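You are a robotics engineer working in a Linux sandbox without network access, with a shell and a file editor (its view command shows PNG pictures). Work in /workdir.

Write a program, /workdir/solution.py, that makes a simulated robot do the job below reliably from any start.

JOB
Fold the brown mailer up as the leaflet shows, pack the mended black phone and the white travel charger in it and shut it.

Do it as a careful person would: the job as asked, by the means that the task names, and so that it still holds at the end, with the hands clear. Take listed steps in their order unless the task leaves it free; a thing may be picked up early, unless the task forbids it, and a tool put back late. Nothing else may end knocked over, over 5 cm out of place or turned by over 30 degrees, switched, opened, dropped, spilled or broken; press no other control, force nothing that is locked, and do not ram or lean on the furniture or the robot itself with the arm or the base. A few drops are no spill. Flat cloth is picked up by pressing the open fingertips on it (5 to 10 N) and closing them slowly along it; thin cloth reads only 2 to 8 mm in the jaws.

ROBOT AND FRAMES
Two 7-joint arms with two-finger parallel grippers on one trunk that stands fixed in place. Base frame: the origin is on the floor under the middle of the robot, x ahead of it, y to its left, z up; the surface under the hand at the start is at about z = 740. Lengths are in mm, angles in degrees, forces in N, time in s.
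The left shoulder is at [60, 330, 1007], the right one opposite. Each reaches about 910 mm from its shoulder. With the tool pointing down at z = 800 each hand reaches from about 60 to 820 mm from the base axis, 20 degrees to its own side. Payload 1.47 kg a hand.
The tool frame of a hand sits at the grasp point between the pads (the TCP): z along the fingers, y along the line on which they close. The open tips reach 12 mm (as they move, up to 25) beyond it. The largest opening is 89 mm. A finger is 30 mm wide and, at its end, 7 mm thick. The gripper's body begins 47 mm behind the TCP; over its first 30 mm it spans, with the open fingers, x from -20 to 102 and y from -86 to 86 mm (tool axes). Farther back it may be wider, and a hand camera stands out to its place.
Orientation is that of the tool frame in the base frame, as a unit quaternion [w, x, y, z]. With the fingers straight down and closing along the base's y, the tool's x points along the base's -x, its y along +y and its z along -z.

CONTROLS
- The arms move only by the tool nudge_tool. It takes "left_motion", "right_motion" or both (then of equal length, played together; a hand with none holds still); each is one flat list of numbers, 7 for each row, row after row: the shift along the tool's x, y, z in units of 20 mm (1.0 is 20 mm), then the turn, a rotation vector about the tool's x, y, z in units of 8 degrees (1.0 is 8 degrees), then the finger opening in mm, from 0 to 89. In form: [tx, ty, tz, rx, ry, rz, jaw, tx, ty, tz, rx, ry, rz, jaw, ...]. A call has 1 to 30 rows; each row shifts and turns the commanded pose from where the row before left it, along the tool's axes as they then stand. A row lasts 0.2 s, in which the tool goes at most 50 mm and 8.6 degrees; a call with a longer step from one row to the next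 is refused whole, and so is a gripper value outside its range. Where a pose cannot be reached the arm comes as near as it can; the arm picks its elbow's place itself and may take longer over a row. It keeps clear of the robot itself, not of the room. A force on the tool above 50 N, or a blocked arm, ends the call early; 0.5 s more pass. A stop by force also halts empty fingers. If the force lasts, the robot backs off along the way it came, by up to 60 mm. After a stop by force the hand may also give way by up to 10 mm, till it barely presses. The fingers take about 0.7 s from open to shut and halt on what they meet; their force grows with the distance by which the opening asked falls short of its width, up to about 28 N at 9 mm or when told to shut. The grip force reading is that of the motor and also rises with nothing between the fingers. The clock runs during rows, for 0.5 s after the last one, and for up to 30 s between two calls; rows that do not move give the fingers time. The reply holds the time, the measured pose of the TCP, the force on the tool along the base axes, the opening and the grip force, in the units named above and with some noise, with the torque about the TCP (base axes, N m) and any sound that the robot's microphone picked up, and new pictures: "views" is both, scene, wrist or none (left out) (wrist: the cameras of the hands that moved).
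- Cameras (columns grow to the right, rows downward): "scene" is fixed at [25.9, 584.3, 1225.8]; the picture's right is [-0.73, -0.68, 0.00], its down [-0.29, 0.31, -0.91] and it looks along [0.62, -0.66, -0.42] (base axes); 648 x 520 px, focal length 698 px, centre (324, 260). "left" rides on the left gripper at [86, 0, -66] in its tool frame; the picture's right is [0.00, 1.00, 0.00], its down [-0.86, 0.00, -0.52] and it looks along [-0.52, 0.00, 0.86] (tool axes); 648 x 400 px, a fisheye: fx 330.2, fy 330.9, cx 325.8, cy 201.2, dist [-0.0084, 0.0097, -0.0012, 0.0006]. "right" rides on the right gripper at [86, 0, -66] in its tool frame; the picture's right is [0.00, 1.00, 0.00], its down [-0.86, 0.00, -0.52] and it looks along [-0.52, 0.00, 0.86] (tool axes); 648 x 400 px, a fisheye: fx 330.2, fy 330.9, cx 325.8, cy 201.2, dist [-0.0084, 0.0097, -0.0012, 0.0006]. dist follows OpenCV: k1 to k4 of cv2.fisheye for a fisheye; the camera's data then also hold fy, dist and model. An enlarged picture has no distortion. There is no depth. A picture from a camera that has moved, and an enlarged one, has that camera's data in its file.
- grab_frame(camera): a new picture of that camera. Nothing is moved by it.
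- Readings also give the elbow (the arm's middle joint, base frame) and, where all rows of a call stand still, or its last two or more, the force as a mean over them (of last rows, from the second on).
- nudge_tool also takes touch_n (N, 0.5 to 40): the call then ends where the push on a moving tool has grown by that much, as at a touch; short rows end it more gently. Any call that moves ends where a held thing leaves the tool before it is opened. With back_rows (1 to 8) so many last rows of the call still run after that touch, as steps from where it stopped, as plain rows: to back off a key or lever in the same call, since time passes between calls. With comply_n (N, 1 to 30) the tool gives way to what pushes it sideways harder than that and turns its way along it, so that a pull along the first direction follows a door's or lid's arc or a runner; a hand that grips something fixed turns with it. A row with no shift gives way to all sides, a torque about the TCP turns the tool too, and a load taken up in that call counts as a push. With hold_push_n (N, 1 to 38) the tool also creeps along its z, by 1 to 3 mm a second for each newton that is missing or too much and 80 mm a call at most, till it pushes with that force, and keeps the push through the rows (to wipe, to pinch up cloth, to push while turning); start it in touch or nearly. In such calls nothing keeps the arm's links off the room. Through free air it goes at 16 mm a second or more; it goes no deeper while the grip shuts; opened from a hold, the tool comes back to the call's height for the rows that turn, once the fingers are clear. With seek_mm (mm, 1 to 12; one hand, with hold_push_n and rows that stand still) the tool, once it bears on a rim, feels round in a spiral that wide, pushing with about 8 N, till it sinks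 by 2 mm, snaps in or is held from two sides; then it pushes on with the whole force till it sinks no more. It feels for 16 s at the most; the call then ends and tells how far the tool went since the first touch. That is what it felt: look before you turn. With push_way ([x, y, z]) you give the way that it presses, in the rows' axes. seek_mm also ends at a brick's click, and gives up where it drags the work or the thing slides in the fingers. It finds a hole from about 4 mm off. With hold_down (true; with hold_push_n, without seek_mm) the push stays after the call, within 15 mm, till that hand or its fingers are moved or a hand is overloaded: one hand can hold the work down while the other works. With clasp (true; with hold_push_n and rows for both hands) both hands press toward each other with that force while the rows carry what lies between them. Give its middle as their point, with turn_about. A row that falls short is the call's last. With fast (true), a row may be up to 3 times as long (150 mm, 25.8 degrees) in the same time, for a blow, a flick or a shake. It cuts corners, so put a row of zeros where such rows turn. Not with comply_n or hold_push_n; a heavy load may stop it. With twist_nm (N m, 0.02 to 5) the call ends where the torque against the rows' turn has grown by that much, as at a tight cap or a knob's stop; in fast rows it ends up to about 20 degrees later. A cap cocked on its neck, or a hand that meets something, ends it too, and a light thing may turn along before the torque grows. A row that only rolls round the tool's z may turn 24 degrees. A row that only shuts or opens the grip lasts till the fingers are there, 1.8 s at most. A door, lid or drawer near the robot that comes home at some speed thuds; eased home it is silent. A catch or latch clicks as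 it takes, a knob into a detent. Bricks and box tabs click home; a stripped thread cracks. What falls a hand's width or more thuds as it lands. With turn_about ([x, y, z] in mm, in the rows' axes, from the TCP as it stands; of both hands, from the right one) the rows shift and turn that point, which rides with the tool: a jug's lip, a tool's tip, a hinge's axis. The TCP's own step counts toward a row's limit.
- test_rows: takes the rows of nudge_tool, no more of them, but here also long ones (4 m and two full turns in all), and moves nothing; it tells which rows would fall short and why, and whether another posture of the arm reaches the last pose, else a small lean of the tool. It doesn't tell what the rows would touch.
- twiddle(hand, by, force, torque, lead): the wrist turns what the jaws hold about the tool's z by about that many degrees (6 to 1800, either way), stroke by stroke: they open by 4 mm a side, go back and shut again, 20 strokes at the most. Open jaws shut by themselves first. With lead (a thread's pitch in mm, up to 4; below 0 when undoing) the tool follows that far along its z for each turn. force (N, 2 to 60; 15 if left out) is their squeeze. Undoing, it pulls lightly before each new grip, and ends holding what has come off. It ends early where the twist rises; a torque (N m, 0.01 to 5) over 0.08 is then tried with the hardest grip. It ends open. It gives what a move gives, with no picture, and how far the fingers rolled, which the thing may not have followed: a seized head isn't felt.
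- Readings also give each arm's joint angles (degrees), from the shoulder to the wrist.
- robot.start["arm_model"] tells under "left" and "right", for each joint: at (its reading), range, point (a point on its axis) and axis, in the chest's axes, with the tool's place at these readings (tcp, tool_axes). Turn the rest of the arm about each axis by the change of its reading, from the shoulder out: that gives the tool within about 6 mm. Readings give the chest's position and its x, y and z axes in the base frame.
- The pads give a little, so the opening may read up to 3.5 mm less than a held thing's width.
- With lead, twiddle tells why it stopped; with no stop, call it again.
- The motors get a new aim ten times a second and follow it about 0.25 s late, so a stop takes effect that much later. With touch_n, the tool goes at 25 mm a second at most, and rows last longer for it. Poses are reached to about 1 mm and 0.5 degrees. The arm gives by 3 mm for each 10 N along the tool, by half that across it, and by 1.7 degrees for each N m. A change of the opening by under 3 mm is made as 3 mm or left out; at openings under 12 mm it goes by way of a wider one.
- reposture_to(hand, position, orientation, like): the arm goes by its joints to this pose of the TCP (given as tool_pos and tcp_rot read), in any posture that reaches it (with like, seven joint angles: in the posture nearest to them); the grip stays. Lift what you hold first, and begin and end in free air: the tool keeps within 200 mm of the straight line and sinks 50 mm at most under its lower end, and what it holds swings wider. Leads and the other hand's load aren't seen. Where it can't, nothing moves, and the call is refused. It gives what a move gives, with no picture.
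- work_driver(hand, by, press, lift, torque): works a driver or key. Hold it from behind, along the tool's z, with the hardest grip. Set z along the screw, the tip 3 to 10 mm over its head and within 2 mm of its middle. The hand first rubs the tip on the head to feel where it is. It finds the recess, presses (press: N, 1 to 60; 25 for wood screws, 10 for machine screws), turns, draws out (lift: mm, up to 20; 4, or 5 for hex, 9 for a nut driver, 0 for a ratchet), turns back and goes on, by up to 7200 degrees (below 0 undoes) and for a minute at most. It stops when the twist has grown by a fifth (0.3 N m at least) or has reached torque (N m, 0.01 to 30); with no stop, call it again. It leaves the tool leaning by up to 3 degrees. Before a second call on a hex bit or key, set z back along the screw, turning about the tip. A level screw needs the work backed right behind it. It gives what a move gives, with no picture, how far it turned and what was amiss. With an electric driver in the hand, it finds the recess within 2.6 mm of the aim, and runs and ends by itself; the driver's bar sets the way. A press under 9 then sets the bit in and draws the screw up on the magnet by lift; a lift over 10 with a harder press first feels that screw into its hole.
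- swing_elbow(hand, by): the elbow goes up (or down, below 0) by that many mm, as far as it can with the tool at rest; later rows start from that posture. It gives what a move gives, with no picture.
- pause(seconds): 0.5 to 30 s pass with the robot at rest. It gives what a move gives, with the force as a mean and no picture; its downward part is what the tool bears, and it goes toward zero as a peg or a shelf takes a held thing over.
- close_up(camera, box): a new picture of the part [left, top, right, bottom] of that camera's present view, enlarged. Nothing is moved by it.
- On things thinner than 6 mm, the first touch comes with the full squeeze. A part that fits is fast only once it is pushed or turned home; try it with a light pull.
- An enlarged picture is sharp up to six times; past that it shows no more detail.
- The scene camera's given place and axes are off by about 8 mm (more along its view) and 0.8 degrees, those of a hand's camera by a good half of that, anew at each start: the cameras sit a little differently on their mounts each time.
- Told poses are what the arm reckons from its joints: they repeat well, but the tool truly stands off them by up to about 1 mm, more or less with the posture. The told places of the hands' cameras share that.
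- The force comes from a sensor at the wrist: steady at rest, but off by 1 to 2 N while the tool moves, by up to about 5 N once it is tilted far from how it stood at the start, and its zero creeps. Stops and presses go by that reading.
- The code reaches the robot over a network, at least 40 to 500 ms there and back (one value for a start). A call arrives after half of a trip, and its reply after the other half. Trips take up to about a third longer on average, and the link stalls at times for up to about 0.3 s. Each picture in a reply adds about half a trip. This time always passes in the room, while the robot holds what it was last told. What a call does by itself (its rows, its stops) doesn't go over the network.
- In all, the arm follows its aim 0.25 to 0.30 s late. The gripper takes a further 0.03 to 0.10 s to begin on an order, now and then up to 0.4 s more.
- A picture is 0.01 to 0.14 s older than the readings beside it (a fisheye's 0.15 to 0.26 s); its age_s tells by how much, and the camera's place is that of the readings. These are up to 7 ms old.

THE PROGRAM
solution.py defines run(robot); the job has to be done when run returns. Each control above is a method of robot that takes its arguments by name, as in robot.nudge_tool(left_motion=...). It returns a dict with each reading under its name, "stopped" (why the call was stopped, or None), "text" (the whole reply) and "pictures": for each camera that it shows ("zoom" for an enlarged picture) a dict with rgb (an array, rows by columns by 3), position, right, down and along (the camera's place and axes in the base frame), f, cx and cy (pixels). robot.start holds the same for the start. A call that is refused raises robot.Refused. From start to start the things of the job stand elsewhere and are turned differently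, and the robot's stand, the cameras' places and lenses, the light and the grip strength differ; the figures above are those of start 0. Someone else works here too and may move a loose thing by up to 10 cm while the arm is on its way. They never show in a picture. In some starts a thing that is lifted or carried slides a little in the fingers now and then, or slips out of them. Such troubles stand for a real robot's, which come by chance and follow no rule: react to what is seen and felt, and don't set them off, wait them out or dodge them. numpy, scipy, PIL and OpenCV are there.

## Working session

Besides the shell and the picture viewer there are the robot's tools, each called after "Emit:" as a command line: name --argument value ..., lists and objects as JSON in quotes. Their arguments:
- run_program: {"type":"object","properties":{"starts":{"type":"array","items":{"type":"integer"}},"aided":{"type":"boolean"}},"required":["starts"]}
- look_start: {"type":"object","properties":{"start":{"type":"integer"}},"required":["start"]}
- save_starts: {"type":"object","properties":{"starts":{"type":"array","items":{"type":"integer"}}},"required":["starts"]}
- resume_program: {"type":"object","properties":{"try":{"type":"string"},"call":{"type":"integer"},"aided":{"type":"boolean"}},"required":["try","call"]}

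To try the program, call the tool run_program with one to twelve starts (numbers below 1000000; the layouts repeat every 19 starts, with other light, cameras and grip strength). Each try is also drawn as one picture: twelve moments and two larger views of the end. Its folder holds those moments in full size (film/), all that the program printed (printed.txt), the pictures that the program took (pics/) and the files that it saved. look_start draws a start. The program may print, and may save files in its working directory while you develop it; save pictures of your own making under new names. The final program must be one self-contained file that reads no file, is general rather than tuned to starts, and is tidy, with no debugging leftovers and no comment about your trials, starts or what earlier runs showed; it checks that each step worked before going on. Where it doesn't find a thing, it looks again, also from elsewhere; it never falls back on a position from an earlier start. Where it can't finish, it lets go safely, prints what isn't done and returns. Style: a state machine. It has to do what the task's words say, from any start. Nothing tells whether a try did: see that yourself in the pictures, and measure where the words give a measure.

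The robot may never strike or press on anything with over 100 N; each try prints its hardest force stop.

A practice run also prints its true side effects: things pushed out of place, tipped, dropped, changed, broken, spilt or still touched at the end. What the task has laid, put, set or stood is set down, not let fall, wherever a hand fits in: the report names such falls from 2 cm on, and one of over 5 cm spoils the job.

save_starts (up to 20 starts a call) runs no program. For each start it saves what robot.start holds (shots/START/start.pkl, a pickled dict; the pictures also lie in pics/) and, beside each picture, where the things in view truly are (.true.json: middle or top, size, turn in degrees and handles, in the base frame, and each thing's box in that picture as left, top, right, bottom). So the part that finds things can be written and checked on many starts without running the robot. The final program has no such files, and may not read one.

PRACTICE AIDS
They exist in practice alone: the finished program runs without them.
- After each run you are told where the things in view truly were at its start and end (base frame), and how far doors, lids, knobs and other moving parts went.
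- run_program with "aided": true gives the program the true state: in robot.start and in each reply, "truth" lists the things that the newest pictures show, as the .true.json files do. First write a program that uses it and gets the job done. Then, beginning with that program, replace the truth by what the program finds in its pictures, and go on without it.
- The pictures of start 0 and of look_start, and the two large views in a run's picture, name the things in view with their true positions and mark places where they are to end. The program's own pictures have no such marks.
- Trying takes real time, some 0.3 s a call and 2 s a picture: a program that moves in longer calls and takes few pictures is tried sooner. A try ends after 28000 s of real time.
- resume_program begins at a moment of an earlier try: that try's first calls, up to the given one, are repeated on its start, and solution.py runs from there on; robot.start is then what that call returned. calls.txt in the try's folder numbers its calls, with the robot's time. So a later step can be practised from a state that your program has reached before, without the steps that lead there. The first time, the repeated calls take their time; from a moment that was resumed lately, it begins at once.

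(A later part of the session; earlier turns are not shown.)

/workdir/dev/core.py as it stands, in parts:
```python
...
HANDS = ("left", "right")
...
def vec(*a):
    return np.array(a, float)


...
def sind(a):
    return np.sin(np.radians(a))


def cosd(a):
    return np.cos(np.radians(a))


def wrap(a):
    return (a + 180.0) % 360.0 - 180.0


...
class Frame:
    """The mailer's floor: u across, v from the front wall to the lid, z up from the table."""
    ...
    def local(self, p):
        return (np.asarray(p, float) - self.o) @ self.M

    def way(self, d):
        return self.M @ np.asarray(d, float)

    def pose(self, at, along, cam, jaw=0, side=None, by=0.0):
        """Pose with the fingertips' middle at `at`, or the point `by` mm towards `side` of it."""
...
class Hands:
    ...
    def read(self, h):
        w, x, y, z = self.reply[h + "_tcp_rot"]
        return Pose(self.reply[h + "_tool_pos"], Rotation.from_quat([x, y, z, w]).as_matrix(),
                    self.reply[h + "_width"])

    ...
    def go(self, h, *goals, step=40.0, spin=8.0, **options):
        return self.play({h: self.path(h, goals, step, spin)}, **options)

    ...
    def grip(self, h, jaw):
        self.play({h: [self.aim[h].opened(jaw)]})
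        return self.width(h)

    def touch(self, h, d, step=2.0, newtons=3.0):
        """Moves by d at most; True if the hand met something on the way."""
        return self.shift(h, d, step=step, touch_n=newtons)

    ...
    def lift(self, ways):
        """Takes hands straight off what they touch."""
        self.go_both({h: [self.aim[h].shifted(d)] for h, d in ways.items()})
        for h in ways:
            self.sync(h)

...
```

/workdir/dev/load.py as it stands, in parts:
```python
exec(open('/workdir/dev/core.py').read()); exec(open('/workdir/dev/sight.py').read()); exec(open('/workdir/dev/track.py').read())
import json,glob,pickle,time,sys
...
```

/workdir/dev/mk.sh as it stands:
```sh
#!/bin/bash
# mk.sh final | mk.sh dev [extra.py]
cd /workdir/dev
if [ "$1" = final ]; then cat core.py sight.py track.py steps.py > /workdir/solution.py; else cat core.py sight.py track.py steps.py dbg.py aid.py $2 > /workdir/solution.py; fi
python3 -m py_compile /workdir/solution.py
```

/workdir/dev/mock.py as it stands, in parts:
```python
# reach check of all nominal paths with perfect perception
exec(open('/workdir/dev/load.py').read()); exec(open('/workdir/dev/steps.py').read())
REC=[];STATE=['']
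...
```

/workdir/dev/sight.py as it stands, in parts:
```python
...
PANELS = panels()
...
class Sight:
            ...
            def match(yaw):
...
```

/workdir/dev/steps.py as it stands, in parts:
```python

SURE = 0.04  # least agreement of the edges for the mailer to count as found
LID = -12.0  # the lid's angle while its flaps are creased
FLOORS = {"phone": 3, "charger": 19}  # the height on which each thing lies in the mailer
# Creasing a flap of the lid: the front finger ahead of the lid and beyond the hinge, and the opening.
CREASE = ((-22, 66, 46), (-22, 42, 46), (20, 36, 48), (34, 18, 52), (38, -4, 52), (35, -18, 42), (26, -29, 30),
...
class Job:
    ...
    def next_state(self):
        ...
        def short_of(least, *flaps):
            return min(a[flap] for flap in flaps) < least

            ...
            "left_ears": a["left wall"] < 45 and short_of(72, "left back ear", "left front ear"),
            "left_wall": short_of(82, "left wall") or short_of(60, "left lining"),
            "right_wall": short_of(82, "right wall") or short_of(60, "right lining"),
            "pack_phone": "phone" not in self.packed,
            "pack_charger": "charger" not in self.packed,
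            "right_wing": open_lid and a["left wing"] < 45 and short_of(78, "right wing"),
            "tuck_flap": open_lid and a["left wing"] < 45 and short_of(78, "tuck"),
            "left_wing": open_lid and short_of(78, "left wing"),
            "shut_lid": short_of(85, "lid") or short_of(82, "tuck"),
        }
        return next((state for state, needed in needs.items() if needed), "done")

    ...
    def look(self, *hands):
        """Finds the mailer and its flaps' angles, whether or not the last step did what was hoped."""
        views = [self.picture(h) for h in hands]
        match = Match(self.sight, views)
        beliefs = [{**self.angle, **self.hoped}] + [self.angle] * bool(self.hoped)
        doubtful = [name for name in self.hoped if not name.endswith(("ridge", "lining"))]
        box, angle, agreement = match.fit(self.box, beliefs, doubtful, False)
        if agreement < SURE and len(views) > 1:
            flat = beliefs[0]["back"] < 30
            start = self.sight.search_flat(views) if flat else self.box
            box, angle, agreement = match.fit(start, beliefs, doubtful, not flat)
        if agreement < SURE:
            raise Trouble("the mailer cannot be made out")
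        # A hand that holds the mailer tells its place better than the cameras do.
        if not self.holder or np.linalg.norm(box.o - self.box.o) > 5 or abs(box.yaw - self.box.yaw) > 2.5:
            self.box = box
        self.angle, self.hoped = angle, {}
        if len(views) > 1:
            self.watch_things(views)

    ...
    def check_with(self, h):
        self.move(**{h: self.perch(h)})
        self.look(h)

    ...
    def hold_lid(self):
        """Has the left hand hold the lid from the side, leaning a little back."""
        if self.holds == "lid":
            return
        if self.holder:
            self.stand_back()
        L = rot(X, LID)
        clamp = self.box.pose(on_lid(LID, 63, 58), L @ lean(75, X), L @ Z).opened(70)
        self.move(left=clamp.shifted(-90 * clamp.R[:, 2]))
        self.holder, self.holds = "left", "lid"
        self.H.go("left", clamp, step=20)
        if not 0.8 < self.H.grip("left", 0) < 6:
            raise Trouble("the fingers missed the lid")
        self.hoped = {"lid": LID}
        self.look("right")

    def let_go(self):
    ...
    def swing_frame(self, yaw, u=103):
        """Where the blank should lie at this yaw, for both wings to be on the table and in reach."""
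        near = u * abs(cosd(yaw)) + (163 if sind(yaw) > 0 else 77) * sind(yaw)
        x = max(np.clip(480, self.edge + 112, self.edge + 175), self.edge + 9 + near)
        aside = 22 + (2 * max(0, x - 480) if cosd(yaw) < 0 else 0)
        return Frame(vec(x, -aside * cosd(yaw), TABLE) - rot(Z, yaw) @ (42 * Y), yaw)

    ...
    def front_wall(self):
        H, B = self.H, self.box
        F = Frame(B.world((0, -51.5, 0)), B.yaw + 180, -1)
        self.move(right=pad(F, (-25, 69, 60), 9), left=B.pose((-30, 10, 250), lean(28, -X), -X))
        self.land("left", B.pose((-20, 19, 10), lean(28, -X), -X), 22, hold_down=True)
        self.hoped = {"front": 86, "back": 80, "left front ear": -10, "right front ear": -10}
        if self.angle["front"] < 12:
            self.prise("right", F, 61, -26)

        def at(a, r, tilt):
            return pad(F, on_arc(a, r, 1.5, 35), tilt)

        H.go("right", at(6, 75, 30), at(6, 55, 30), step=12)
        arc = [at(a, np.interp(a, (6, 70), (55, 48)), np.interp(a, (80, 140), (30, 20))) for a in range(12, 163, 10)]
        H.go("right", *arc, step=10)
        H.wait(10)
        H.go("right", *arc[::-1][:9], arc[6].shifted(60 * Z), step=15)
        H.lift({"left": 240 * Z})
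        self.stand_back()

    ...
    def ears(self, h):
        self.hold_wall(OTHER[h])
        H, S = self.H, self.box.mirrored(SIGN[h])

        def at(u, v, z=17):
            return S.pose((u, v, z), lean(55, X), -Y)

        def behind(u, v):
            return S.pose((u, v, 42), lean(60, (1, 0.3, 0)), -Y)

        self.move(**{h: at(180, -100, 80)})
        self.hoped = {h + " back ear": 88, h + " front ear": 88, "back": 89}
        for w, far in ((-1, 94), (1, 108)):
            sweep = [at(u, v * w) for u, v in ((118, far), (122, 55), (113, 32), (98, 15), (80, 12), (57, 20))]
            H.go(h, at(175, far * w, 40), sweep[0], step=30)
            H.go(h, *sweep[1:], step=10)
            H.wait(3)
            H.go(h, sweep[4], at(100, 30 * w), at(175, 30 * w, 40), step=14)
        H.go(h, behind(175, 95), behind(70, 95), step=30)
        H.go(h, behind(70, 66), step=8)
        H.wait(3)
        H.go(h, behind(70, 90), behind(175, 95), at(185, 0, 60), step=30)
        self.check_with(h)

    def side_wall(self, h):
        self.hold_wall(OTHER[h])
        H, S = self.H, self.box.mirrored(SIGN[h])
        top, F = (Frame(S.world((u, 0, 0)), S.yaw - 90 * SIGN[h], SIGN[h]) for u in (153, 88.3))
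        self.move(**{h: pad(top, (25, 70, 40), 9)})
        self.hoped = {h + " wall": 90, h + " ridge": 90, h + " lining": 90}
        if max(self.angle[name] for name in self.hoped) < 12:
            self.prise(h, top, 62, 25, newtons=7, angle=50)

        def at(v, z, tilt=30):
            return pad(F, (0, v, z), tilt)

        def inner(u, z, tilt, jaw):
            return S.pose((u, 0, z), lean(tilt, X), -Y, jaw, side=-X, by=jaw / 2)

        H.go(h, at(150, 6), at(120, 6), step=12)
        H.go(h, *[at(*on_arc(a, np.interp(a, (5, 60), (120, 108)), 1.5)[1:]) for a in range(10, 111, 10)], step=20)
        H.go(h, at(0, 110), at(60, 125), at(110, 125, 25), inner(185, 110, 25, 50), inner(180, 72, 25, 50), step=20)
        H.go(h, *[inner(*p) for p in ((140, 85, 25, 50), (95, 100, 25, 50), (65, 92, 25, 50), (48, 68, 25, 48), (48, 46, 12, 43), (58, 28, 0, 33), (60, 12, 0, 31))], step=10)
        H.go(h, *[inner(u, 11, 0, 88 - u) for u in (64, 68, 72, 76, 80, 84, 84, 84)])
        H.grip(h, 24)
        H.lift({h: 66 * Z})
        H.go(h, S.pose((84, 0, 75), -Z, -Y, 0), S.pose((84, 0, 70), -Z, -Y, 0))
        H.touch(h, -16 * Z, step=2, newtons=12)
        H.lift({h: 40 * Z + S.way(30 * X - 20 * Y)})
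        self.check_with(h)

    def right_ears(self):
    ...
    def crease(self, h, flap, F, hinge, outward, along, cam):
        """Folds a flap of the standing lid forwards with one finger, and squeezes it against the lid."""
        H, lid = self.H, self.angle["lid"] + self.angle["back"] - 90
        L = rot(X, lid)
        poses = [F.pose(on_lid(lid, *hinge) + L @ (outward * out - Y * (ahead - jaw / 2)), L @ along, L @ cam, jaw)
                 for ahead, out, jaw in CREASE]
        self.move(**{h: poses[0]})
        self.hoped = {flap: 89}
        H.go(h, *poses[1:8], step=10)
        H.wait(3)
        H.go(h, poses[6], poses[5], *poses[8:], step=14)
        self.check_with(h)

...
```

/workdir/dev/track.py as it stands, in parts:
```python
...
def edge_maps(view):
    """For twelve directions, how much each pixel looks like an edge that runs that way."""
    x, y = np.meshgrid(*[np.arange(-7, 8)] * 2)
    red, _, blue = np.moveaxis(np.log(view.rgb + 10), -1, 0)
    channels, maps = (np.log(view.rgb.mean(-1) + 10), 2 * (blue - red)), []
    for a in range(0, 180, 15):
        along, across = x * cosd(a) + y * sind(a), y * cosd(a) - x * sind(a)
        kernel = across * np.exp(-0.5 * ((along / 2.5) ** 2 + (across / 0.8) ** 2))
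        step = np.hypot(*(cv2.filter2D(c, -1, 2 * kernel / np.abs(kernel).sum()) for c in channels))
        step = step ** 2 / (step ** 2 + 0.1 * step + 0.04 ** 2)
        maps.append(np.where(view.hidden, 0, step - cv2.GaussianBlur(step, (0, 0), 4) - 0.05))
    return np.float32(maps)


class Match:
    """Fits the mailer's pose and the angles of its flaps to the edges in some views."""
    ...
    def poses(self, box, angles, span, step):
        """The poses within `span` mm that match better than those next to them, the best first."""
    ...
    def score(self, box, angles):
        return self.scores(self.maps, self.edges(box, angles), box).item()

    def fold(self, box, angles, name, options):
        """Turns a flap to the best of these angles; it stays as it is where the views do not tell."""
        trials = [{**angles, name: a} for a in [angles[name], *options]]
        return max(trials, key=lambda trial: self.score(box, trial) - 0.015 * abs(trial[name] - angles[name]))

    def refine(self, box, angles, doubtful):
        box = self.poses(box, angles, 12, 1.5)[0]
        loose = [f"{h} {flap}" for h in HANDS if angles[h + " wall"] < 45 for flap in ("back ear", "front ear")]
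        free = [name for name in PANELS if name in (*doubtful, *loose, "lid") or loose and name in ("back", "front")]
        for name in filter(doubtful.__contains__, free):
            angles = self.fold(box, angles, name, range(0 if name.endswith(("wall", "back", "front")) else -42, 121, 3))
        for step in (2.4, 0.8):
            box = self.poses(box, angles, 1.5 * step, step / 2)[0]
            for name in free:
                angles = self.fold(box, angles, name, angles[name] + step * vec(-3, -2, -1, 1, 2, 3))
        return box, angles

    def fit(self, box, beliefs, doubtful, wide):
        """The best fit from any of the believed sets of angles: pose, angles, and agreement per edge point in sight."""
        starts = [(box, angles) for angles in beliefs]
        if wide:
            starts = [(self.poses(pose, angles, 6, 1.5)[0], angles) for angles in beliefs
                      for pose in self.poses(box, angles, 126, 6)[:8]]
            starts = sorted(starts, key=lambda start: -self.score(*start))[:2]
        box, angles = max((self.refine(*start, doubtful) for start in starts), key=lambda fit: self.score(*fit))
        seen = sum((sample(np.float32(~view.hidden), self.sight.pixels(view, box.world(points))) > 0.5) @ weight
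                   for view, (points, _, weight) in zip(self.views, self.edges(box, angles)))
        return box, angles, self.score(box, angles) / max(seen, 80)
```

```bash
cd /workdir/dev; python3 - <<'E'
def sub(f,pairs):
    s=open(f).read()
    for a,b in pairs:
        assert s.count(a)==1,(f,a,s.count(a))
        s=s.replace(a,b)
    open(f,'w').write(s)
sub('steps.py',[
('aside = 22 + (2 * max(0, x - 480) if cosd(yaw) < 0 else 0)','aside = 22 + max(0, x - 480) * (2 if cosd(yaw) < 0 else 0.4)'),
('''        self.hoped = {"front": 86, "back": 80, "left front ear": -10, "right front ear": -10}
''','''        self.angle["back"], self.hoped = 80, {"front": 86, "left front ear": -10, "right front ear": -10}
'''),
('''        self.hoped = {h + " back ear": 88, h + " front ear": 88, "back": 89}
''','''        self.angle["back"], self.hoped = 89, {h + " back ear": 88, h + " front ear": 88}
'''),
('''        self.hoped = {h + " wall": 90, h + " ridge": 90, h + " lining": 90}
''','''        self.angle.update({"back": 90, "front": 90, h + " back ear": 89, h + " front ear": 89})
        self.hoped = {h + " wall": 90, h + " ridge": 90, h + " lining": 90}
'''),
('''        self.hoped = {"lid": LID}
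        self.look("right")
''','''        self.angle["lid"] = LID
        self.look("right")
'''),
('''        H, lid = self.H, self.angle["lid"] + self.angle["back"] - 90
''','''        H, lid = self.H, self.angle["lid"]
'''),
])
sub('track.py',[
('''        box = self.poses(box, angles, 12, 1.5)[0]
        loose = [f"{h} {flap}" for h in HANDS if angles[h + " wall"] < 45 for flap in ("back ear", "front ear")]
        free = [name for name in PANELS if name in (*doubtful, *loose, "lid") or loose and name in ("back", "front")]
        for name in filter(doubtful.__contains__, free):
            angles = self.fold(box, angles, name, range(0 if name.endswith(("wall", "back", "front")) else -42, 121, 3))
        for step in (2.4, 0.8):
            box = self.poses(box, angles, 1.5 * step, step / 2)[0]
            for name in free:
                angles = self.fold(box, angles, name, angles[name] + step * vec(-3, -2, -1, 1, 2, 3))
        return box, angles
''','''        """The best fit near this one; the doubtful flaps are tried at every angle."""
        loose = [f"{h} {flap}" for h in HANDS if angles[h + " wall"] < 45 for flap in ("back ear", "front ear")]
        loose += ["back", "front"] * (len(loose) == 4)
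        box = self.poses(box, angles, 12, 1.5)[0]
        for step in (2.4, 2.4, 0.8):
            box = self.poses(box, angles, 1.5 * step, step / 2)[0]
            for name in PANELS:
                if name in (*doubtful, *loose, "lid"):
                    angles = self.fold(box, angles, name, angles[name] + step * vec(-3, -2, -1, 1, 2, 3))
            for name in doubtful:
                angles = self.fold(box, angles, name, range(-42, 121, 3))
            loose, doubtful = loose + doubtful, []
        return box, angles
'''),
('''        trials = [{**angles, name: a} for a in [angles[name], *options]]
''','''        low, high = (0, 120) if name.endswith(("wall", "back", "front")) else (-42, 92 if name == "lid" else 120)
        trials = [angles] + [{**angles, name: a} for a in options if low <= a <= high]
'''),
('(step, (0, 0), 4) - 0.05))','(step, (0, 0), 4) - 0.08))'),
])
E
cat > /tmp/t5.py <<'E'
exec(open('/workdir/dev/load.py').read())
from multiprocessing import Pool
cv2.setNumThreads(1)
mode=sys.argv[1]
ear=lambda h:{h+' back ear':88,h+' front ear':88}
wall=lambda h:{h+' wall':90,h+' ridge':90,h+' lining':90}
EXP={'raise_tuck':{'tuck':27},'back_wall':{'back':90,'lid':-12,'left back ear':-28,'right back ear':-28},'front_wall':{'front':86,'left front ear':-10,'right front ear':-10},
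'right_ears':ear('right'),'left_ears':ear('left'),'left_wall':wall('left'),'right_wall':wall('right'),'lid_flaps':{'right wing':89},'last_wing':{'left wing':89},'shut':{'lid':91,'tuck':89},
'right_wing':{'right wing':89},'tuck_flap':{'tuck':89},'left_wing':{'left wing':89},'shut_lid':{'lid':91,'tuck':89}}
OLD={'tuck_flap':{'tuck':27},'shut':{'lid':-12},'shut_lid':{'lid':-12},'right_ears':{'right back ear':-30,'right front ear':-10},'left_ears':{'left back ear':-30,'left front ear':-10}}
def one(a):
    run,i=a
    d=look(run,i)
    if d['tag']!='look': return None
    V=[v for v in d['V'] if 'dist' in v.data]
    if not V: return None
    rng=np.random.default_rng(i+int(sys.argv[2])*100); B,A=d['B'],d['angles']
    exp=EXP.get(d['step'],{})
    A0={k:(v+rng.uniform(-5,5) if k in('lid','tuck') or (k in ('back','front') and A['left wall']<45 and v>15) else v) for k,v in A.items()}; A0.update(exp)
    if mode in('far','wrong'):
        a=rng.uniform(0,360); F=Frame(B.o+rng.uniform(30,100)*vec(cosd(a),sind(a),0),B.yaw+rng.uniform(-25,25))
    else: F=Frame(B.o+(*rng.uniform(-10,10,2),0),B.yaw+rng.uniform(-3,3))
    if mode=='far' and len(V)<2: return None
    t=time.time(); M=Match(d['S'],V); doubt=[k for k in exp if 'ridge' not in k and 'lining' not in k]
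    beliefs=[A0]+([{**A0,**OLD.get(d['step'],dict.fromkeys(exp,0))}] if exp else [])
    F1,A1,q=M.fit(F,beliefs,doubt,mode=='far')
    bad={k:(round(A[k]),round(A1[k])) for k in PANELS if abs(A[k]-A1[k])>6}
    return run,i,d['step'],len(V),bad,*B.local(F1.o)[:2],wrap(F1.yaw-B.yaw),q,time.time()-t
runs=sys.argv[3:] or ['037_start6','037_start8','037_start12','039_start11','039_start3','039_start2','038_start6']
jobs=[(r,i) for r in runs for i in range(min(len(glob.glob(f'/workdir/runs/{r}/look*.pkl'))-4*(r<'038'),13 if r=='039_start2' else 99))]
R=[r for r in Pool(2).map(one,jobs,1) if r]
E=np.array([r[5:] for r in R])
if mode=='wrong':
    for r in sorted(R,key=lambda r:-r[8])[:12]: print(*r[:4],np.array(r[5:])*(1,1,1,100,1))
else:
  for r in R:
    if r[4] or max(abs(r[5]),abs(r[6]))>3.3 or abs(r[7])>1.3 or r[8]<.075: print(*r[:5],np.array(r[5:])*(1,1,1,100,1))
print(len(R),'mean',E.mean(0),'sd',E.std(0),'min',E.min(0),'max',E.max(0),sep='\n')
E
time python3 /tmp/t5.py near 0
```

```text
037_start6 2 clear_area 2 {'right back ear': (0, -6)} [-0.28 -0.15 -0.06 18.31  2.13]
037_start8 14 left_wall 1 {} [-0.36 -3.35  0.19 14.64  2.85]
037_start8 24 charger 2 {} [-0.4  -3.38 -0.03  9.64  1.64]
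037_start8 27 lid_flaps 1 {} [ 0.38 -2.17 -0.05  6.51  2.32]
037_start12 4 raise_tuck 1 {'tuck': (29, -39)} [-0.19  0.61 -0.26 15.84  2.2 ]
039_start11 5 turn_blank 2 {'left front ear': (0, -6)} [-1.6   0.59  0.02 19.07  2.05]
039_start11 7 back_wall 2 {'right front ear': (0, 6)} [ 0.19  0.51 -0.22 16.47  6.92]
039_start11 33 shut_lid 2 {'tuck': (89, 107)} [ 0.38  0.15 -0.37  7.12  5.75]
039_start11 34 shut_lid 2 {} [ 0.02 -0.15 -0.58  6.95  5.83]
039_start3 31 left_wing 1 {} [-0.21  2.75 -0.56  5.86  2.39]
039_start3 41 shut_lid 2 {'tuck': (103, 91)} [ 0.14 -1.22 -0.19  7.82  5.41]
039_start3 42 shut_lid 2 {'tuck': (89, 108)} [ 0.24 -1.17 -0.15  6.25  5.8 ]
039_start3 43 shut_lid 2 {} [-0.02 -0.9  -0.14  6.7   5.73]
038_start6 4 last_wing 1 {} [ 0.22 -0.53  0.4   6.81  2.49]
038_start6 5 last_wing 1 {} [ 0.22  0.09 -0.46  6.15  2.32]
038_start6 7 shut 2 {} [ 0.5  -1.02  0.18  7.06  5.72]
158
mean
[ 0.04 -0.5  -0.11  0.13  3.02]
sd
[0.63 1.02 0.32 0.04 1.73]
min
[-2.09 -3.38 -1.02  0.06  0.73]
max
[2.6  2.75 0.67 0.21 7.05]
real	4m4.276s
user	7m55.008s
sys	0m2.571s
```

```bash
cd /workdir/dev; python3 - <<'E'
def sub(f,pairs):
    s=open(f).read()
    for a,b in pairs:
        assert s.count(a)==1,(f,a,s.count(a))
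        s=s.replace(a,b)
    open(f,'w').write(s)
sub('track.py',[
('''        low, high = (0, 120) if name.endswith(("wall", "back", "front")) else (-42, 92 if name == "lid" else 120)
''','''        low, high = -42 if name.endswith(("ear", "wing", "lid")) else 0, 92 if name == "lid" else 120
'''),
('''        box, angles = max((self.refine(*start, doubtful) for start in starts), key=lambda fit: self.score(*fit))
''','''        fits = [self.refine(*start, doubtful) for start in starts]
        box, angles = max(fits, key=lambda fit: self.score(*fit) + 0.7 * (fit is fits[0]))
'''),
])
E
time python3 /tmp/t5.py wrong 0 037_start8 039_start11 039_start3; time python3 /tmp/t5.py far 0 037_start12 039_start3
```

```text
039_start11 2 clear_area 2 [16.72 -1.6  -0.21  3.37  2.1 ]
039_start11 10 place_box 1 [-2.43 24.98  2.19  2.18  1.23]
037_start8 2 clear_area 2 [18.1   1.33  0.27  1.62  2.2 ]
039_start11 21 pack_phone 1 [-22.69   0.03  -0.18   1.55   0.81]
039_start3 2 clear_area 2 [14.61 -0.51  0.33  0.67  2.05]
039_start11 19 pack_phone 2 [25.62 -0.12 -0.11  0.42  1.69]
039_start3 40 shut_lid 2 [ -0.2  -16.63  -0.31   0.29   5.44]
039_start3 10 place_box 1 [ 0.02 21.79  1.11 -0.04  1.27]
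039_start3 21 pack_phone 1 [-25.69  -0.62  -0.    -0.23   0.76]
037_start8 10 right_ears 1 [ 6.72 27.89  8.91 -0.88  3.3 ]
039_start11 32 shut_lid 2 [25.36 48.64  0.21 -1.14  5.81]
039_start11 14 left_ears 1 [-40.12  59.1    6.22  -1.33   3.21]
93
mean
[ 5.96 -8.53  1.11 -0.04  3.02]
sd
[40.08 43.72 12.38  0.02  1.63]
min
[-103.23 -104.54  -29.74   -0.07    0.76]
max
[92.   64.94 27.31  0.03  6.97]
039_start3 41 shut_lid 2 {'tuck': (103, 91)} [-0.08 -1.07 -0.07  7.95 15.57]
039_start3 42 shut_lid 2 {} [-0.07 -1.3  -0.01  6.2  15.98]
039_start3 43 shut_lid 2 {} [ 0.24 -1.04 -0.14  6.75 16.79]
32
mean
[-0.08 -0.25 -0.13  0.12 10.87]
sd
[0.28 0.6  0.22 0.04 3.88]
min
[-0.65 -1.55 -0.6   0.06  5.85]
max
[ 0.42  0.79  0.36  0.2  16.79]
real	2m23.134s
user	4m38.979s
sys	0m0.949s

real	2m57.665s
user	5m44.369s
sys	0m3.299s
```

```bash
cd /workdir/dev; cat > sub.py <<'E'
def sub(f,pairs):
    s=open(f).read()
    for a,b in pairs:
        assert s.count(a)==1,(f,a,s.count(a))
        s=s.replace(a,b)
    open(f,'w').write(s)
E
python3 - <<'E'
from sub import sub
sub('steps.py',[
('''SURE = 0.04  # least agreement of the edges for the mailer to count as found
''','''FOUND, SURE = 0.03, 0.06  # how well the edges agree if the mailer is found, and if no wider search is needed
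'''),
('''            box, angle, agreement = match.fit(start, beliefs, doubtful, not flat)
        if agreement < SURE:
''','''            box, angle, agreement = max((box, angle, agreement), match.fit(start, beliefs, doubtful, not flat), key=lambda fit: fit[2])
        if agreement < FOUND:
'''),
('''"shut_lid": short_of(85, "lid") or short_of(82, "tuck"),''','''"shut_lid": short_of(85, "lid") or short_of(70, "tuck"),'''),
('''        H.go(h, *[inner(*p) for p in ((140, 85, 25, 50), (95, 100, 25, 50), (65, 92, 25, 50), (48, 68, 25, 48), (48, 46, 12, 43), (58, 28, 0, 33), (60, 12, 0, 31))], step=10)
        H.go(h, *[inner(u, 11, 0, 88 - u) for u in (64, 68, 72, 76, 80, 84, 84, 84)])
        H.grip(h, 24)
        H.lift({h: 66 * Z})
        H.go(h, S.pose((84, 0, 75), -Z, -Y, 0), S.pose((84, 0, 70), -Z, -Y, 0))
        H.touch(h, -16 * Z, step=2, newtons=12)
        H.lift({h: 40 * Z + S.way(30 * X - 20 * Y)})
        self.check_with(h)
''','''        clicks = H.clicks
        for _ in range(2):
            H.go(h, *[inner(*row) for row in ROLLING], step=10)
            H.go(h, *[inner(u, 11, 0, 88 - u) for u in (64, 68, 72, 76, 80, 84, 84, 84)])
            H.grip(h, 24)
            H.lift({h: 66 * Z})
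            H.go(h, S.pose((84, 0, 75), -Z, -Y, 0), S.pose((84, 0, 70), -Z, -Y, 0))
            H.touch(h, -16 * Z, step=2, newtons=12)
            H.lift({h: 40 * Z + S.way(30 * X - 20 * Y)})
            if H.clicks > clicks:
                break
        self.check_with(h)
'''),
('''# Creasing a flap''','''# Rolling a side wall's lining in: where the inner finger is across the mailer, its height, the lean, the opening.
ROLLING = ((140, 85, 25, 50), (95, 100, 25, 50), (65, 92, 25, 50), (48, 68, 25, 48), (48, 46, 12, 43), (58, 28, 0, 33),
           (60, 12, 0, 31))
# Creasing a flap'''),
])
E
./mk.sh dev
```

```text
(no output)
```

Emit:
run_program --starts '[21,33,36,26]' --aided true

```text
start 21: the program ran to its end; ended at 895 s after 406 calls; force stops 0; side effects: none; picture: runs/041_start21/film.png
truly, at the start (base frame, mm): brown mailer middle [613.0, -90.0, 741.0], turned -55.0 degrees; mended black phone middle [655.0, -340.0, 748.0], turned -171.0 degrees; brown mailer inside top [617.0, -87.0, 743.0], turned -55.0 degrees; white travel charger middle [640.0, 294.0, 751.0], turned -97.0 degrees; brown mailer left inner wall middle [506.0, 62.0, 741.0], turned to -0.0 degrees (shut 90.0, open 0.0); brown mailer left wall top middle [525.0, 35.0, 741.0], turned to -0.0 degrees (shut 90.0, open 0.0); brown mailer front wall middle [547.0, -137.0, 741.0], turned to 0.0 degrees (shut 90.0, open 0.0); brown mailer left outer wall middle [544.0, 7.0, 741.0], turned to -0.0 degrees (shut 90.0, open 0.0); brown mailer left front ear middle [485.0, -49.0, 741.0], turned to -0.0 degrees (shut 90.0, open 0.0); brown mailer left back ear middle [617.0, 45.0, 741.0], turned to 0.0 degrees (shut 90.0, open 0.0); brown mailer right front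 ear middle [610.0, -224.0, 741.0], turned to -0.0 degrees (shut 90.0, open 0.0); brown mailer left lid wing middle [688.0, 85.0, 741.0], turned to 0.0 degrees (shut 90.0, open 0.0); brown mailer right outer wall middle [682.0, -187.0, 741.0], turned to -0.0 degrees (shut 90.0, open 0.0); brown mailer right wall top middle [702.0, -214.0, 741.0], turned to -0.0 degrees (shut 90.0, open 0.0); brown mailer back wall middle [680.0, -42.0, 741.0], turned to -0.0 degrees (shut 90.0, open 0.0); brown mailer right inner wall middle [721.0, -241.0, 741.0], turned to -0.0 degrees (shut 90.0, open 0.0)
truly, at the end (base frame, mm): brown mailer left wall top middle [479.0, -55.0, 803.0], turned to 88.2 degrees (shut 90.0, open 0.0); brown mailer right wall top middle [479.0, 116.0, 802.0], turned to 90.5 degrees (shut 90.0, open 0.0); brown mailer left lid wing middle [478.0, -46.0, 778.0], turned to 91.0 degrees (shut 90.0, open 0.0); brown mailer right lid wing middle [478.0, 107.0, 778.0], turned to 90.8 degrees (shut 90.0, open 0.0); brown mailer left outer wall middle [479.0, -58.0, 772.0], turned to 89.5 degrees (shut 90.0, open 0.0); brown mailer right outer wall middle [479.0, 119.0, 772.0], turned to 89.5 degrees (shut 90.0, open 0.0); brown mailer left inner wall middle [479.0, -51.0, 773.0], turned to 91.1 degrees (shut 90.0, open 0.0); brown mailer right inner wall middle [479.0, 112.0, 773.0], turned to 88.8 degrees (shut 90.0, open 0.0); brown mailer lid middle [479.0, 30.0, 801.0], turned to 91.0 degrees (shut 90.0, open 0.0); brown mailer front wall middle [531.0, 30.0, 772.0], turned to 89.2 degrees (shut 90.0, open 0.0); brown mailer tuck flap middle [528.0, 30.0, 772.0], turned to 88.6 degrees (shut 90.0, open 0.0); brown mailer back wall middle [428.0, 30.0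, 772.0], turned to 91.2 degrees (shut 90.0, open 0.0)
truly, parts that move: brown mailer left inner wall turns from 90 (shut) to 0 (open) degrees: -0 at the start, -0.1 to 107.1 on the way, 91.1 at the end; brown mailer left wall top turns from 90 (shut) to 0 (open) degrees: -0 at the start, -0.1 to 98.8 on the way, 88.2 at the end; brown mailer front wall turns from 90 (shut) to 0 (open) degrees: 0 at the start, 0 to 149.6 on the way, 89.2 at the end; brown mailer left outer wall turns from 90 (shut) to 0 (open) degrees: -0 at the start, -0 to 90 on the way, 89.5 at the end; brown mailer left front ear turns from 90 (shut) to 0 (open) degrees: -0 at the start, -39.3 to 150.4 on the way, 89.4 at the end; brown mailer left back ear turns from 90 (shut) to 0 (open) degrees: 0 at the start, -49.2 to 153.5 on the way, 89.5 at the end; brown mailer right front ear turns from 90 (shut) to 0 (open) degrees: -0 at the start, -39.3 to 156.9 on the way, 89.4 at the end; brown mailer left lid wing turns from 90 (shut) to 0 (open) degrees: 0 at the start, 0 to 158.9 on the way, 91 at the end
   >> ELBOW [82.0, -448.0, 1279.9]
   >> ELBOW [82.1, -447.2, 1279.9]
   >> ELBOW [82.1, -447.2, 1279.9]
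   edge 399 [613.2 -89.6] 306 [array([ 654., -336.]), array([630., 294.])]
0 survey: 
25 clear_area: L2q18
55 clear_area: L4q19
74 drag_blank: L5q-5/19 moved[-47.  19.]
93 drag_blank: L6q-6/19 moved[-46.  18.]
114 drag_blank: L7q-1/19 moved[-30.  10.]
133 turn_blank: L8q20
172 raise_tuck: L9q16 tuck=30
204 back_wall: L10q14 back=90 lid=-12 lbe=-28 rbe=-27
250 front_wall: L11q15 front=87 lfe=-20 rfe=-22
319 place_box: L12q15 | L13q16
355 right_ears: L14q13 rbe=89 rfe=86
405 left_ears: L15q15 | L16q15 | L17q15 lbe=87 lfe=90
   >> stopped in row 23 (left hand): the held thing left the tool; the commanded pose is now the measured one
   >> heard: click
481 left_wall: L18q11 lw=90
   >> heard: click
532 right_wall: L19q11 | L20q13 | L21q12 rw=90
[638] TROUBLE | l tip[149.1 -63.6 224.9] F[ 0.6 -0.   0.5] w14.0 | r tip[-406.5 -163.8   13.6] F[0.1 0.8 0.4] w77.5
607 pack_phone: L22q13
pack_phone: the fingers missed the phone
638 recover: L24q13
645 pack_phone: L27q14 | L28q11
694 pack_charger: L30q13 | L31q13
   >> ELBOW [100.0, -603.9, 1116.2]
   >> ELBOW [216.0, -576.9, 1064.0]
   >> ELBOW [216.0, -576.9, 1064.0]
   >> ELBOW [131.1, -598.1, 1115.0]
   >> ELBOW [69.0, -582.1, 1165.0]
732 right_wing: L32q12 | L33q13 rw=91
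772 tuck_flap: L34q12 tuck=89
798 left_wing: L35q9 | L36q7 | L37q10 lw=92
850 shut_lid: L38q10 | L39q7 moved[10.  1.] lid=92 tuck=107(89)
The mailer is folded, packed and shut.

start 33: the program ran to its end; ended at 796 s after 382 calls; force stops 0; side effects: none; picture: runs/041_start33/film.png
truly, at the start (base frame, mm): brown mailer middle [595.0, 40.0, 741.0], turned -161.0 degrees; mended black phone middle [589.0, -314.0, 748.0], turned -120.0 degrees; brown mailer inside top [596.0, 36.0, 743.0], turned -161.0 degrees; white travel charger middle [631.0, 315.0, 751.0], turned -160.0 degrees; brown mailer front wall middle [568.0, 117.0, 741.0], turned to 0.0 degrees (shut 90.0, open 0.0); brown mailer right front ear middle [467.0, 81.0, 741.0], turned to -0.0 degrees (shut 90.0, open 0.0); brown mailer left front ear middle [670.0, 151.0, 741.0], turned to -0.0 degrees (shut 90.0, open 0.0); brown mailer right outer wall middle [482.0, 1.0, 741.0], turned to -0.0 degrees (shut 90.0, open 0.0); brown mailer right wall top middle [450.0, -10.0, 741.0], turned to -0.0 degrees (shut 90.0, open 0.0); brown mailer left outer wall middle [707.0, 79.0, 741.0], turned to -0.0 degrees (shut 90.0, open 0.0); brown mailer right inner wall middle [419.0, -21.0, 741.0], turned to -0.0 degrees (shut 90.0, open 0.0); brown mailer left wall top middle [739.0, 90.0, 741.0], turned to -0.0 degrees (shut 90.0, open 0.0); brown mailer left inner wall middle [770.0, 101.0, 741.0], turned to -0.0 degrees (shut 90.0, open 0.0); brown mailer back wall middle [622.0, -38.0, 741.0], turned to -0.0 degrees (shut 90.0, open 0.0); brown mailer right back ear middle [520.0, -71.0, 741.0], turned to 0.0 degrees (shut 90.0, open 0.0)
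truly, at the end (base frame, mm): brown mailer right wall top middle [483.0, 120.0, 803.0], turned to 89.5 degrees (shut 90.0, open 0.0); brown mailer left wall top middle [481.0, -50.0, 803.0], turned to 90.3 degrees (shut 90.0, open 0.0); brown mailer right lid wing middle [481.0, 112.0, 778.0], turned to 89.8 degrees (shut 90.0, open 0.0); brown mailer left lid wing middle [480.0, -42.0, 778.0], turned to 90.2 degrees (shut 90.0, open 0.0); brown mailer right outer wall middle [483.0, 123.0, 772.0], turned to 89.5 degrees (shut 90.0, open 0.0); brown mailer left outer wall middle [481.0, -54.0, 772.0], turned to 89.5 degrees (shut 90.0, open 0.0); brown mailer right inner wall middle [483.0, 116.0, 773.0], turned to 89.9 degrees (shut 90.0, open 0.0); brown mailer left inner wall middle [481.0, -47.0, 773.0], turned to 89.0 degrees (shut 90.0, open 0.0); brown mailer lid middle [481.0, 35.0, 801.0], turned to 91.1 degrees (shut 90.0, open 0.0); brown mailer front wall middle [534.0, 34.0, 772.0], turned to 89.3 degrees (shut 90.0, open 0.0); brown mailer tuck flap middle [531.0, 34.0, 772.0], turned to 88.5 degrees (shut 90.0, open 0.0); brown mailer back wall middle [431.0, 35.0, 772.0], turned to 91.1 degrees (shut 90.0, open 0.0)
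truly, parts that move: brown mailer front wall turns from 90 (shut) to 0 (open) degrees: 0 at the start, 0 to 148.3 on the way, 89.3 at the end; brown mailer right front ear turns from 90 (shut) to 0 (open) degrees: -0 at the start, -33.5 to 156.5 on the way, 89.4 at the end; brown mailer left front ear turns from 90 (shut) to 0 (open) degrees: -0 at the start, -33.5 to 154.7 on the way, 89.4 at the end; brown mailer right outer wall turns from 90 (shut) to 0 (open) degrees: -0 at the start, -0 to 90.4 on the way, 89.5 at the end; brown mailer right wall top turns from 90 (shut) to 0 (open) degrees: -0 at the start, -0 to 98.7 on the way, 89.5 at the end; brown mailer left outer wall turns from 90 (shut) to 0 (open) degrees: -0 at the start, -0.1 to 90.3 on the way, 89.5 at the end; brown mailer right inner wall turns from 90 (shut) to 0 (open) degrees: -0 at the start, -0 to 108.8 on the way, 89.9 at the end; brown mailer left wall top turns from 90 (shut) to 0 (open) degrees: -0 at the start, -0 to 99.2 on the way, 90.3 at the end
   edge 396 [595.1  40. ] 199 [array([ 588., -312.]), array([627., 321.])]
0 survey: 
22 clear_area: L2q21
48 drag_blank: L3q-3/21 moved[-41.  32.]
65 drag_blank: L4q-6/21 moved[-38.  29.]
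85 drag_blank: L5q22 moved[-16.  10.]
103 turn_blank: L6q19 moved[-12.  -3.]
142 raise_tuck: L7q17 tuck=27
173 back_wall: L8q16 back=91 lid=-13 lbe=-31 rbe=-30
221 front_wall: L9q15 moved[6. 6.] front=86 lfe=-16 rfe=-19
289 place_box: L10q16 | L11q16
323 right_ears: L12q13 rbe=86 rfe=88
369 left_ears: L13q14 | L14q17 | L15q15 lbe=88 lfe=90
   >> heard: click
440 left_wall: L16q10 lw=90
   >> heard: click
487 right_wall: L17q11 | L18q12 | L19q9 rw=90
557 pack_phone: L20q11 | L22q12 | L23q11
605 pack_charger: L25q11 | L26q12
642 right_wing: L27q11 | L28q11 rw=89
681 tuck_flap: L29q10 tuck=89
707 left_wing: L30q9 | L31q8 | L32q8 lw=91
756 shut_lid: L33q9 | L34q7 moved[13.  0.] lid=92 tuck=86
The mailer is folded, packed and shut.

start 36: the program ran to its end; ended at 1005 s after 468 calls; force stops 0; side effects: pressed on wallx- with the arm or base; picture: runs/041_start36/film.png
truly, at the start (base frame, mm): brown mailer middle [567.0, 75.0, 741.0], turned -144.0 degrees; mended black phone middle [704.0, -238.0, 748.0], turned 140.0 degrees; brown mailer inside top [569.0, 72.0, 743.0], turned -144.0 degrees; white travel charger middle [652.0, 436.0, 751.0], turned 131.0 degrees; brown mailer front wall middle [519.0, 141.0, 741.0], turned to 0.0 degrees (shut 90.0, open 0.0); brown mailer left front ear middle [606.0, 203.0, 741.0], turned to -0.0 degrees (shut 90.0, open 0.0); brown mailer right front ear middle [432.0, 77.0, 741.0], turned to -0.0 degrees (shut 90.0, open 0.0); brown mailer left outer wall middle [663.0, 145.0, 741.0], turned to -0.0 degrees (shut 90.0, open 0.0); brown mailer right inner wall middle [416.0, -34.0, 741.0], turned to -0.0 degrees (shut 90.0, open 0.0); brown mailer right back ear middle [527.0, -53.0, 741.0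], turned to 0.0 degrees (shut 90.0, open 0.0); brown mailer left wall top middle [690.0, 165.0, 741.0], turned to -0.0 degrees (shut 90.0, open 0.0); brown mailer right wall top middle [443.0, -15.0, 741.0], turned to -0.0 degrees (shut 90.0, open 0.0); brown mailer right lid wing middle [582.0, -115.0, 741.0], turned to 0.0 degrees (shut 90.0, open 0.0); brown mailer right outer wall middle [470.0, 5.0, 741.0], turned to -0.0 degrees (shut 90.0, open 0.0); brown mailer left inner wall middle [717.0, 184.0, 741.0], turned to -0.0 degrees (shut 90.0, open 0.0); brown mailer back wall middle [615.0, 9.0, 741.0], turned to -0.0 degrees (shut 90.0, open 0.0)
truly, at the end (base frame, mm): brown mailer middle [452.0, 35.0, 741.0], turned 85.0 degrees; mended black phone middle [454.0, 32.0, 751.0], turned 175.0 degrees; brown mailer right lid wing middle [461.0, 112.0, 816.0], turned to 89.9 degrees (shut 90.0, open 0.0); brown mailer left lid wing middle [448.0, -42.0, 816.0], turned to 89.7 degrees (shut 90.0, open 0.0); brown mailer tuck flap middle [502.0, 31.0, 849.0], turned to 71.0 degrees (shut 90.0, open 0.0); brown mailer right wall top middle [459.0, 120.0, 803.0], turned to 87.9 degrees (shut 90.0, open 0.0); brown mailer left wall top middle [445.0, -50.0, 803.0], turned to 85.1 degrees (shut 90.0, open 0.0); brown mailer lid middle [441.0, 36.0, 833.0], turned to 50.7 degrees (shut 90.0, open 0.0); brown mailer right outer wall middle [459.0, 124.0, 772.0], turned to 89.6 degrees (shut 90.0, open 0.0); brown mailer left outer wall middle [444.0, -53.0, 772.0], turned to 89.6 degrees (shut 90.0, open 0.0); brown mailer front wall middle [503.0, 31.0, 772.0], turned to 90.9 degrees (shut 90.0, open 0.0); brown mailer back wall middle [401.0, 40.0, 772.0], turned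 to 91.2 degrees (shut 90.0, open 0.0)
truly, parts that move: brown mailer front wall turns from 90 (shut) to 0 (open) degrees: 0 at the start, 0 to 147 on the way, 90.9 at the end; brown mailer left front ear turns from 90 (shut) to 0 (open) degrees: -0 at the start, -27.9 to 154.6 on the way, 89.5 at the end; brown mailer right front ear turns from 90 (shut) to 0 (open) degrees: -0 at the start, -27.9 to 154.3 on the way, 89.5 at the end; brown mailer left outer wall turns from 90 (shut) to 0 (open) degrees: -0 at the start, -0.1 to 90.2 on the way, 89.6 at the end; brown mailer right inner wall turns from 90 (shut) to 0 (open) degrees: -0 at the start, -0.1 to 103.5 on the way, 91.4 at the end; brown mailer right back ear turns from 90 (shut) to 0 (open) degrees: 0 at the start, -56.2 to 152.2 on the way, 89.4 at the end; brown mailer left wall top turns from 90 (shut) to 0 (open) degrees: -0 at the start, -0 to 98.9 on the way, 85.1 at the end; brown mailer right wall top turns from 90 (shut) to 0 (open) degrees: -0 at the start, -0.1 to 98.5 on the way, 87.9 at the end
arm so far: 102 N | stops so far: 2
893 shut_lid: L40q8 moved[-8.  1.] lid=51 tuck=73
   >> hardest press of base, trunk or arm so far: 102 N | stops so far: 2
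   >> hardest press of base, trunk or arm so far: 102 N | stops so far: 2
   >> hardest press of base, trunk or arm so far: 102 N | stops so far: 2
   >> hardest press of base, trunk or arm so far: 102 N | stops so far: 2
   >> hardest press of base, trunk or arm so far: 102 N | stops so far: 2
   >> hardest press of base, trunk or arm so far: 102 N | stops so far: 2
   >> hardest press of base, trunk or arm so far: 102 N | stops so far: 2
   >> hardest press of base, trunk or arm so far: 102 N | stops so far: 2
   >> hardest press of base, trunk or arm so far: 102 N | stops so far: 2
   >> hardest press of base, trunk or arm so far: 102 N | stops so far: 2
922 shut_lid: L41q8 moved[-6.  1.] lid=52 tuck=71
   >> hardest press of base, trunk or arm so far: 102 N | stops so far: 2
   >> hardest press of base, trunk or arm so far: 102 N | stops so far: 2
   >> hardest press of base, trunk or arm so far: 102 N | stops so far: 2
   >> hardest press of base, trunk or arm so far: 102 N | stops so far: 2
   >> hardest press of base, trunk or arm so far: 102 N | stops so far: 2
   >> hardest press of base, trunk or arm so far: 102 N | stops so far: 2
   >> hardest press of base, trunk or arm so far: 102 N | stops so far: 2
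   >> hardest press of base, trunk or arm so far: 102 N | stops so far: 2
   >> hardest press of base, trunk or arm so far: 102 N | stops so far: 2
   >> hardest press of base, trunk or arm so far: 102 N | stops so far: 2
950 shut_lid: L42q9 moved[-7.  2.] lid=52 tuck=74
   >> hardest press of base, trunk or arm so far: 102 N | stops so far: 2
   >> hardest press of base, trunk or arm so far: 102 N | stops so far: 2
   >> hardest press of base, trunk or arm so far: 102 N | stops so far: 2
   >> hardest press of base, trunk or arm so far: 102 N | stops so far: 2
   >> hardest press of base, trunk or arm so far: 102 N | stops so far: 2
   >> hardest press of base, trunk or arm so far: 102 N | stops so far: 2
   >> hardest press of base, trunk or arm so far: 102 N | stops so far: 2
   >> hardest press of base, trunk or arm so far: 102 N | stops so far: 2
   >> hardest press of base, trunk or arm so far: 102 N | stops so far: 2
   >> hardest press of base, trunk or arm so far: 102 N | stops so far: 2
978 shut_lid: L43q9 moved[-8.  1.] lid=52 tuck=73
Not done: shut lid, and the steps after it.

start 26: the program ran to its end; ended at 758 s after 374 calls; force stops 0; side effects: none; picture: runs/041_start26/film.png
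truly, at the start (base frame, mm): brown mailer middle [373.0, -146.0, 741.0], turned -100.0 degrees; mended black phone middle [484.0, -373.0, 748.0], turned 116.0 degrees; brown mailer inside top [376.0, -147.0, 743.0], turned -100.0 degrees; white travel charger middle [534.0, 273.0, 751.0], turned -101.0 degrees; brown mailer left inner wall middle [406.0, 37.0, 741.0], turned to -0.0 degrees (shut 90.0, open 0.0); brown mailer left wall top middle [400.0, 4.0, 741.0], turned to -0.0 degrees (shut 90.0, open 0.0); brown mailer right back ear middle [433.0, -266.0, 741.0], turned to 0.0 degrees (shut 90.0, open 0.0); brown mailer right lid wing middle [515.0, -273.0, 741.0], turned to 0.0 degrees (shut 90.0, open 0.0); brown mailer left outer wall middle [394.0, -29.0, 741.0], turned to -0.0 degrees (shut 90.0, open 0.0); brown mailer left back ear middle [471.0, -55.0, 741.0], turned to 0.0 degrees (shut 90.0, open 0.0); brown mailer right wall top middle [345.0, -296.0, 741.0], turned to -0.0 degrees (shut 90.0, open 0.0); brown mailer right outer wall middle [351.0, -263.0, 741.0], turned to -0.0 degrees (shut 90.0, open 0.0); brown mailer right inner wall middle [340.0, -329.0, 741.0], turned to -0.0 degrees (shut 90.0, open 0.0); brown mailer back wall middle [453.0, -161.0, 741.0], turned to -0.0 degrees (shut 90.0, open 0.0); brown mailer left front ear middle [312.0, -26.0, 741.0], turned to -0.0 degrees (shut 90.0, open 0.0); brown mailer left lid wing middle [550.0, -77.0, 741.0], turned to 0.0 degrees (shut 90.0, open 0.0)
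truly, at the end (base frame, mm): brown mailer right wall top middle [476.0, 119.0, 803.0], turned to 87.7 degrees (shut 90.0, open 0.0); brown mailer left wall top middle [473.0, -52.0, 802.0], turned to 93.4 degrees (shut 90.0, open 0.0); brown mailer right lid wing middle [475.0, 111.0, 778.0], turned to 89.1 degrees (shut 90.0, open 0.0); brown mailer left lid wing middle [472.0, -43.0, 778.0], turned to 92.1 degrees (shut 90.0, open 0.0); brown mailer right outer wall middle [476.0, 122.0, 772.0], turned to 89.5 degrees (shut 90.0, open 0.0); brown mailer left outer wall middle [473.0, -55.0, 772.0], turned to 89.6 degrees (shut 90.0, open 0.0); brown mailer right inner wall middle [476.0, 115.0, 773.0], turned to 91.6 degrees (shut 90.0, open 0.0); brown mailer left inner wall middle [473.0, -48.0, 772.0], turned to 85.9 degrees (shut 90.0, open 0.0); brown mailer lid middle [474.0, 33.0, 801.0], turned to 91.0 degrees (shut 90.0, open 0.0); brown mailer front wall middle [526.0, 32.0, 772.0], turned to 89.2 degrees (shut 90.0, open 0.0); brown mailer tuck flap middle [523.0, 32.0, 772.0], turned to 88.6 degrees (shut 90.0, open 0.0); brown mailer back wall middle [424.0, 34.0, 772.0], turned to 91.2 degrees (shut 90.0, open 0.0); mailer leaflet middle [844.0, -70.0, 873.0], turned -102.0 degrees
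truly, parts that move: brown mailer left inner wall turns from 90 (shut) to 0 (open) degrees: -0 at the start, -0 to 108.1 on the way, 85.9 at the end; brown mailer left wall top turns from 90 (shut) to 0 (open) degrees: -0 at the start, -0 to 99.3 on the way, 93.4 at the end; brown mailer right back ear turns from 90 (shut) to 0 (open) degrees: 0 at the start, -64.1 to 151.1 on the way, 89.5 at the end; brown mailer right lid wing turns from 90 (shut) to 0 (open) degrees: 0 at the start, -0.4 to 156.4 on the way, 89.1 at the end; brown mailer left outer wall turns from 90 (shut) to 0 (open) degrees: -0 at the start, -0 to 90.4 on the way, 89.6 at the end; brown mailer left back ear turns from 90 (shut) to 0 (open) degrees: 0 at the start, -64.1 to 153.6 on the way, 89.5 at the end; brown mailer right wall top turns from 90 (shut) to 0 (open) degrees: -0 at the start, -0 to 98.8 on the way, 87.7 at the end; brown mailer right outer wall turns from 90 (shut) to 0 (open) degrees: -0 at the start, -0 to 90 on the way, 89.5 at the end
   >> ELBOW [53.1, -449.0, 1279.9]
   >> ELBOW [53.1, -449.0, 1279.9]
   >> ELBOW [53.1, -449.0, 1279.9]
   edge 249 [ 372.1 -144.4] 260 [array([ 483., -369.]), array([525., 276.])]
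0 survey: 
23 clear_area: L2q22
49 clear_area: L4q22
   >> stopped in row 2 (right hand): the held thing left the tool; the commanded pose is now the measured one
70 turn_blank: L5q21
109 raise_tuck: L6q17 tuck=31
138 back_wall: L7q15 back=93 lid=-17 lbe=-34 rbe=-36
182 front_wall: L8q15 moved[3. 9.] front=84 lfe=-7 rfe=-7
249 place_box: L9q16 ERR0,3,0.3 | L10q19
284 right_ears: L11q16 rbe=88 rfe=87
329 left_ears: L12q17 | L13q16 | L14q19 lbe=87 lfe=86
   >> heard: click
398 left_wall: L15q15 lw=90
   >> heard: click
445 right_wall: L16q14 | L17q15 | L18q13 rw=90
   glance: no phone
512 pack_phone: L19q14 | L23q16 | L24q12
574 pack_charger: L26q13 | L27q12
   >> ELBOW [95.2, -608.0, 1108.0]
   >> ELBOW [217.0, -578.0, 1056.2]
   >> ELBOW [217.0, -578.0, 1056.2]
   >> ELBOW [126.1, -602.1, 1109.1]
   >> ELBOW [65.1, -588.0, 1154.8]
609 right_wing: L28q11 | L29q13 rw=91
647 tuck_flap: L30q11 tuck=88
671 left_wing: L31q10 | L32q14 | L33q14 lw=90
720 shut_lid: L34q11 | L35q8 moved[10.  0.] lid=92 tuck=86
The mailer is folded, packed and shut.
```

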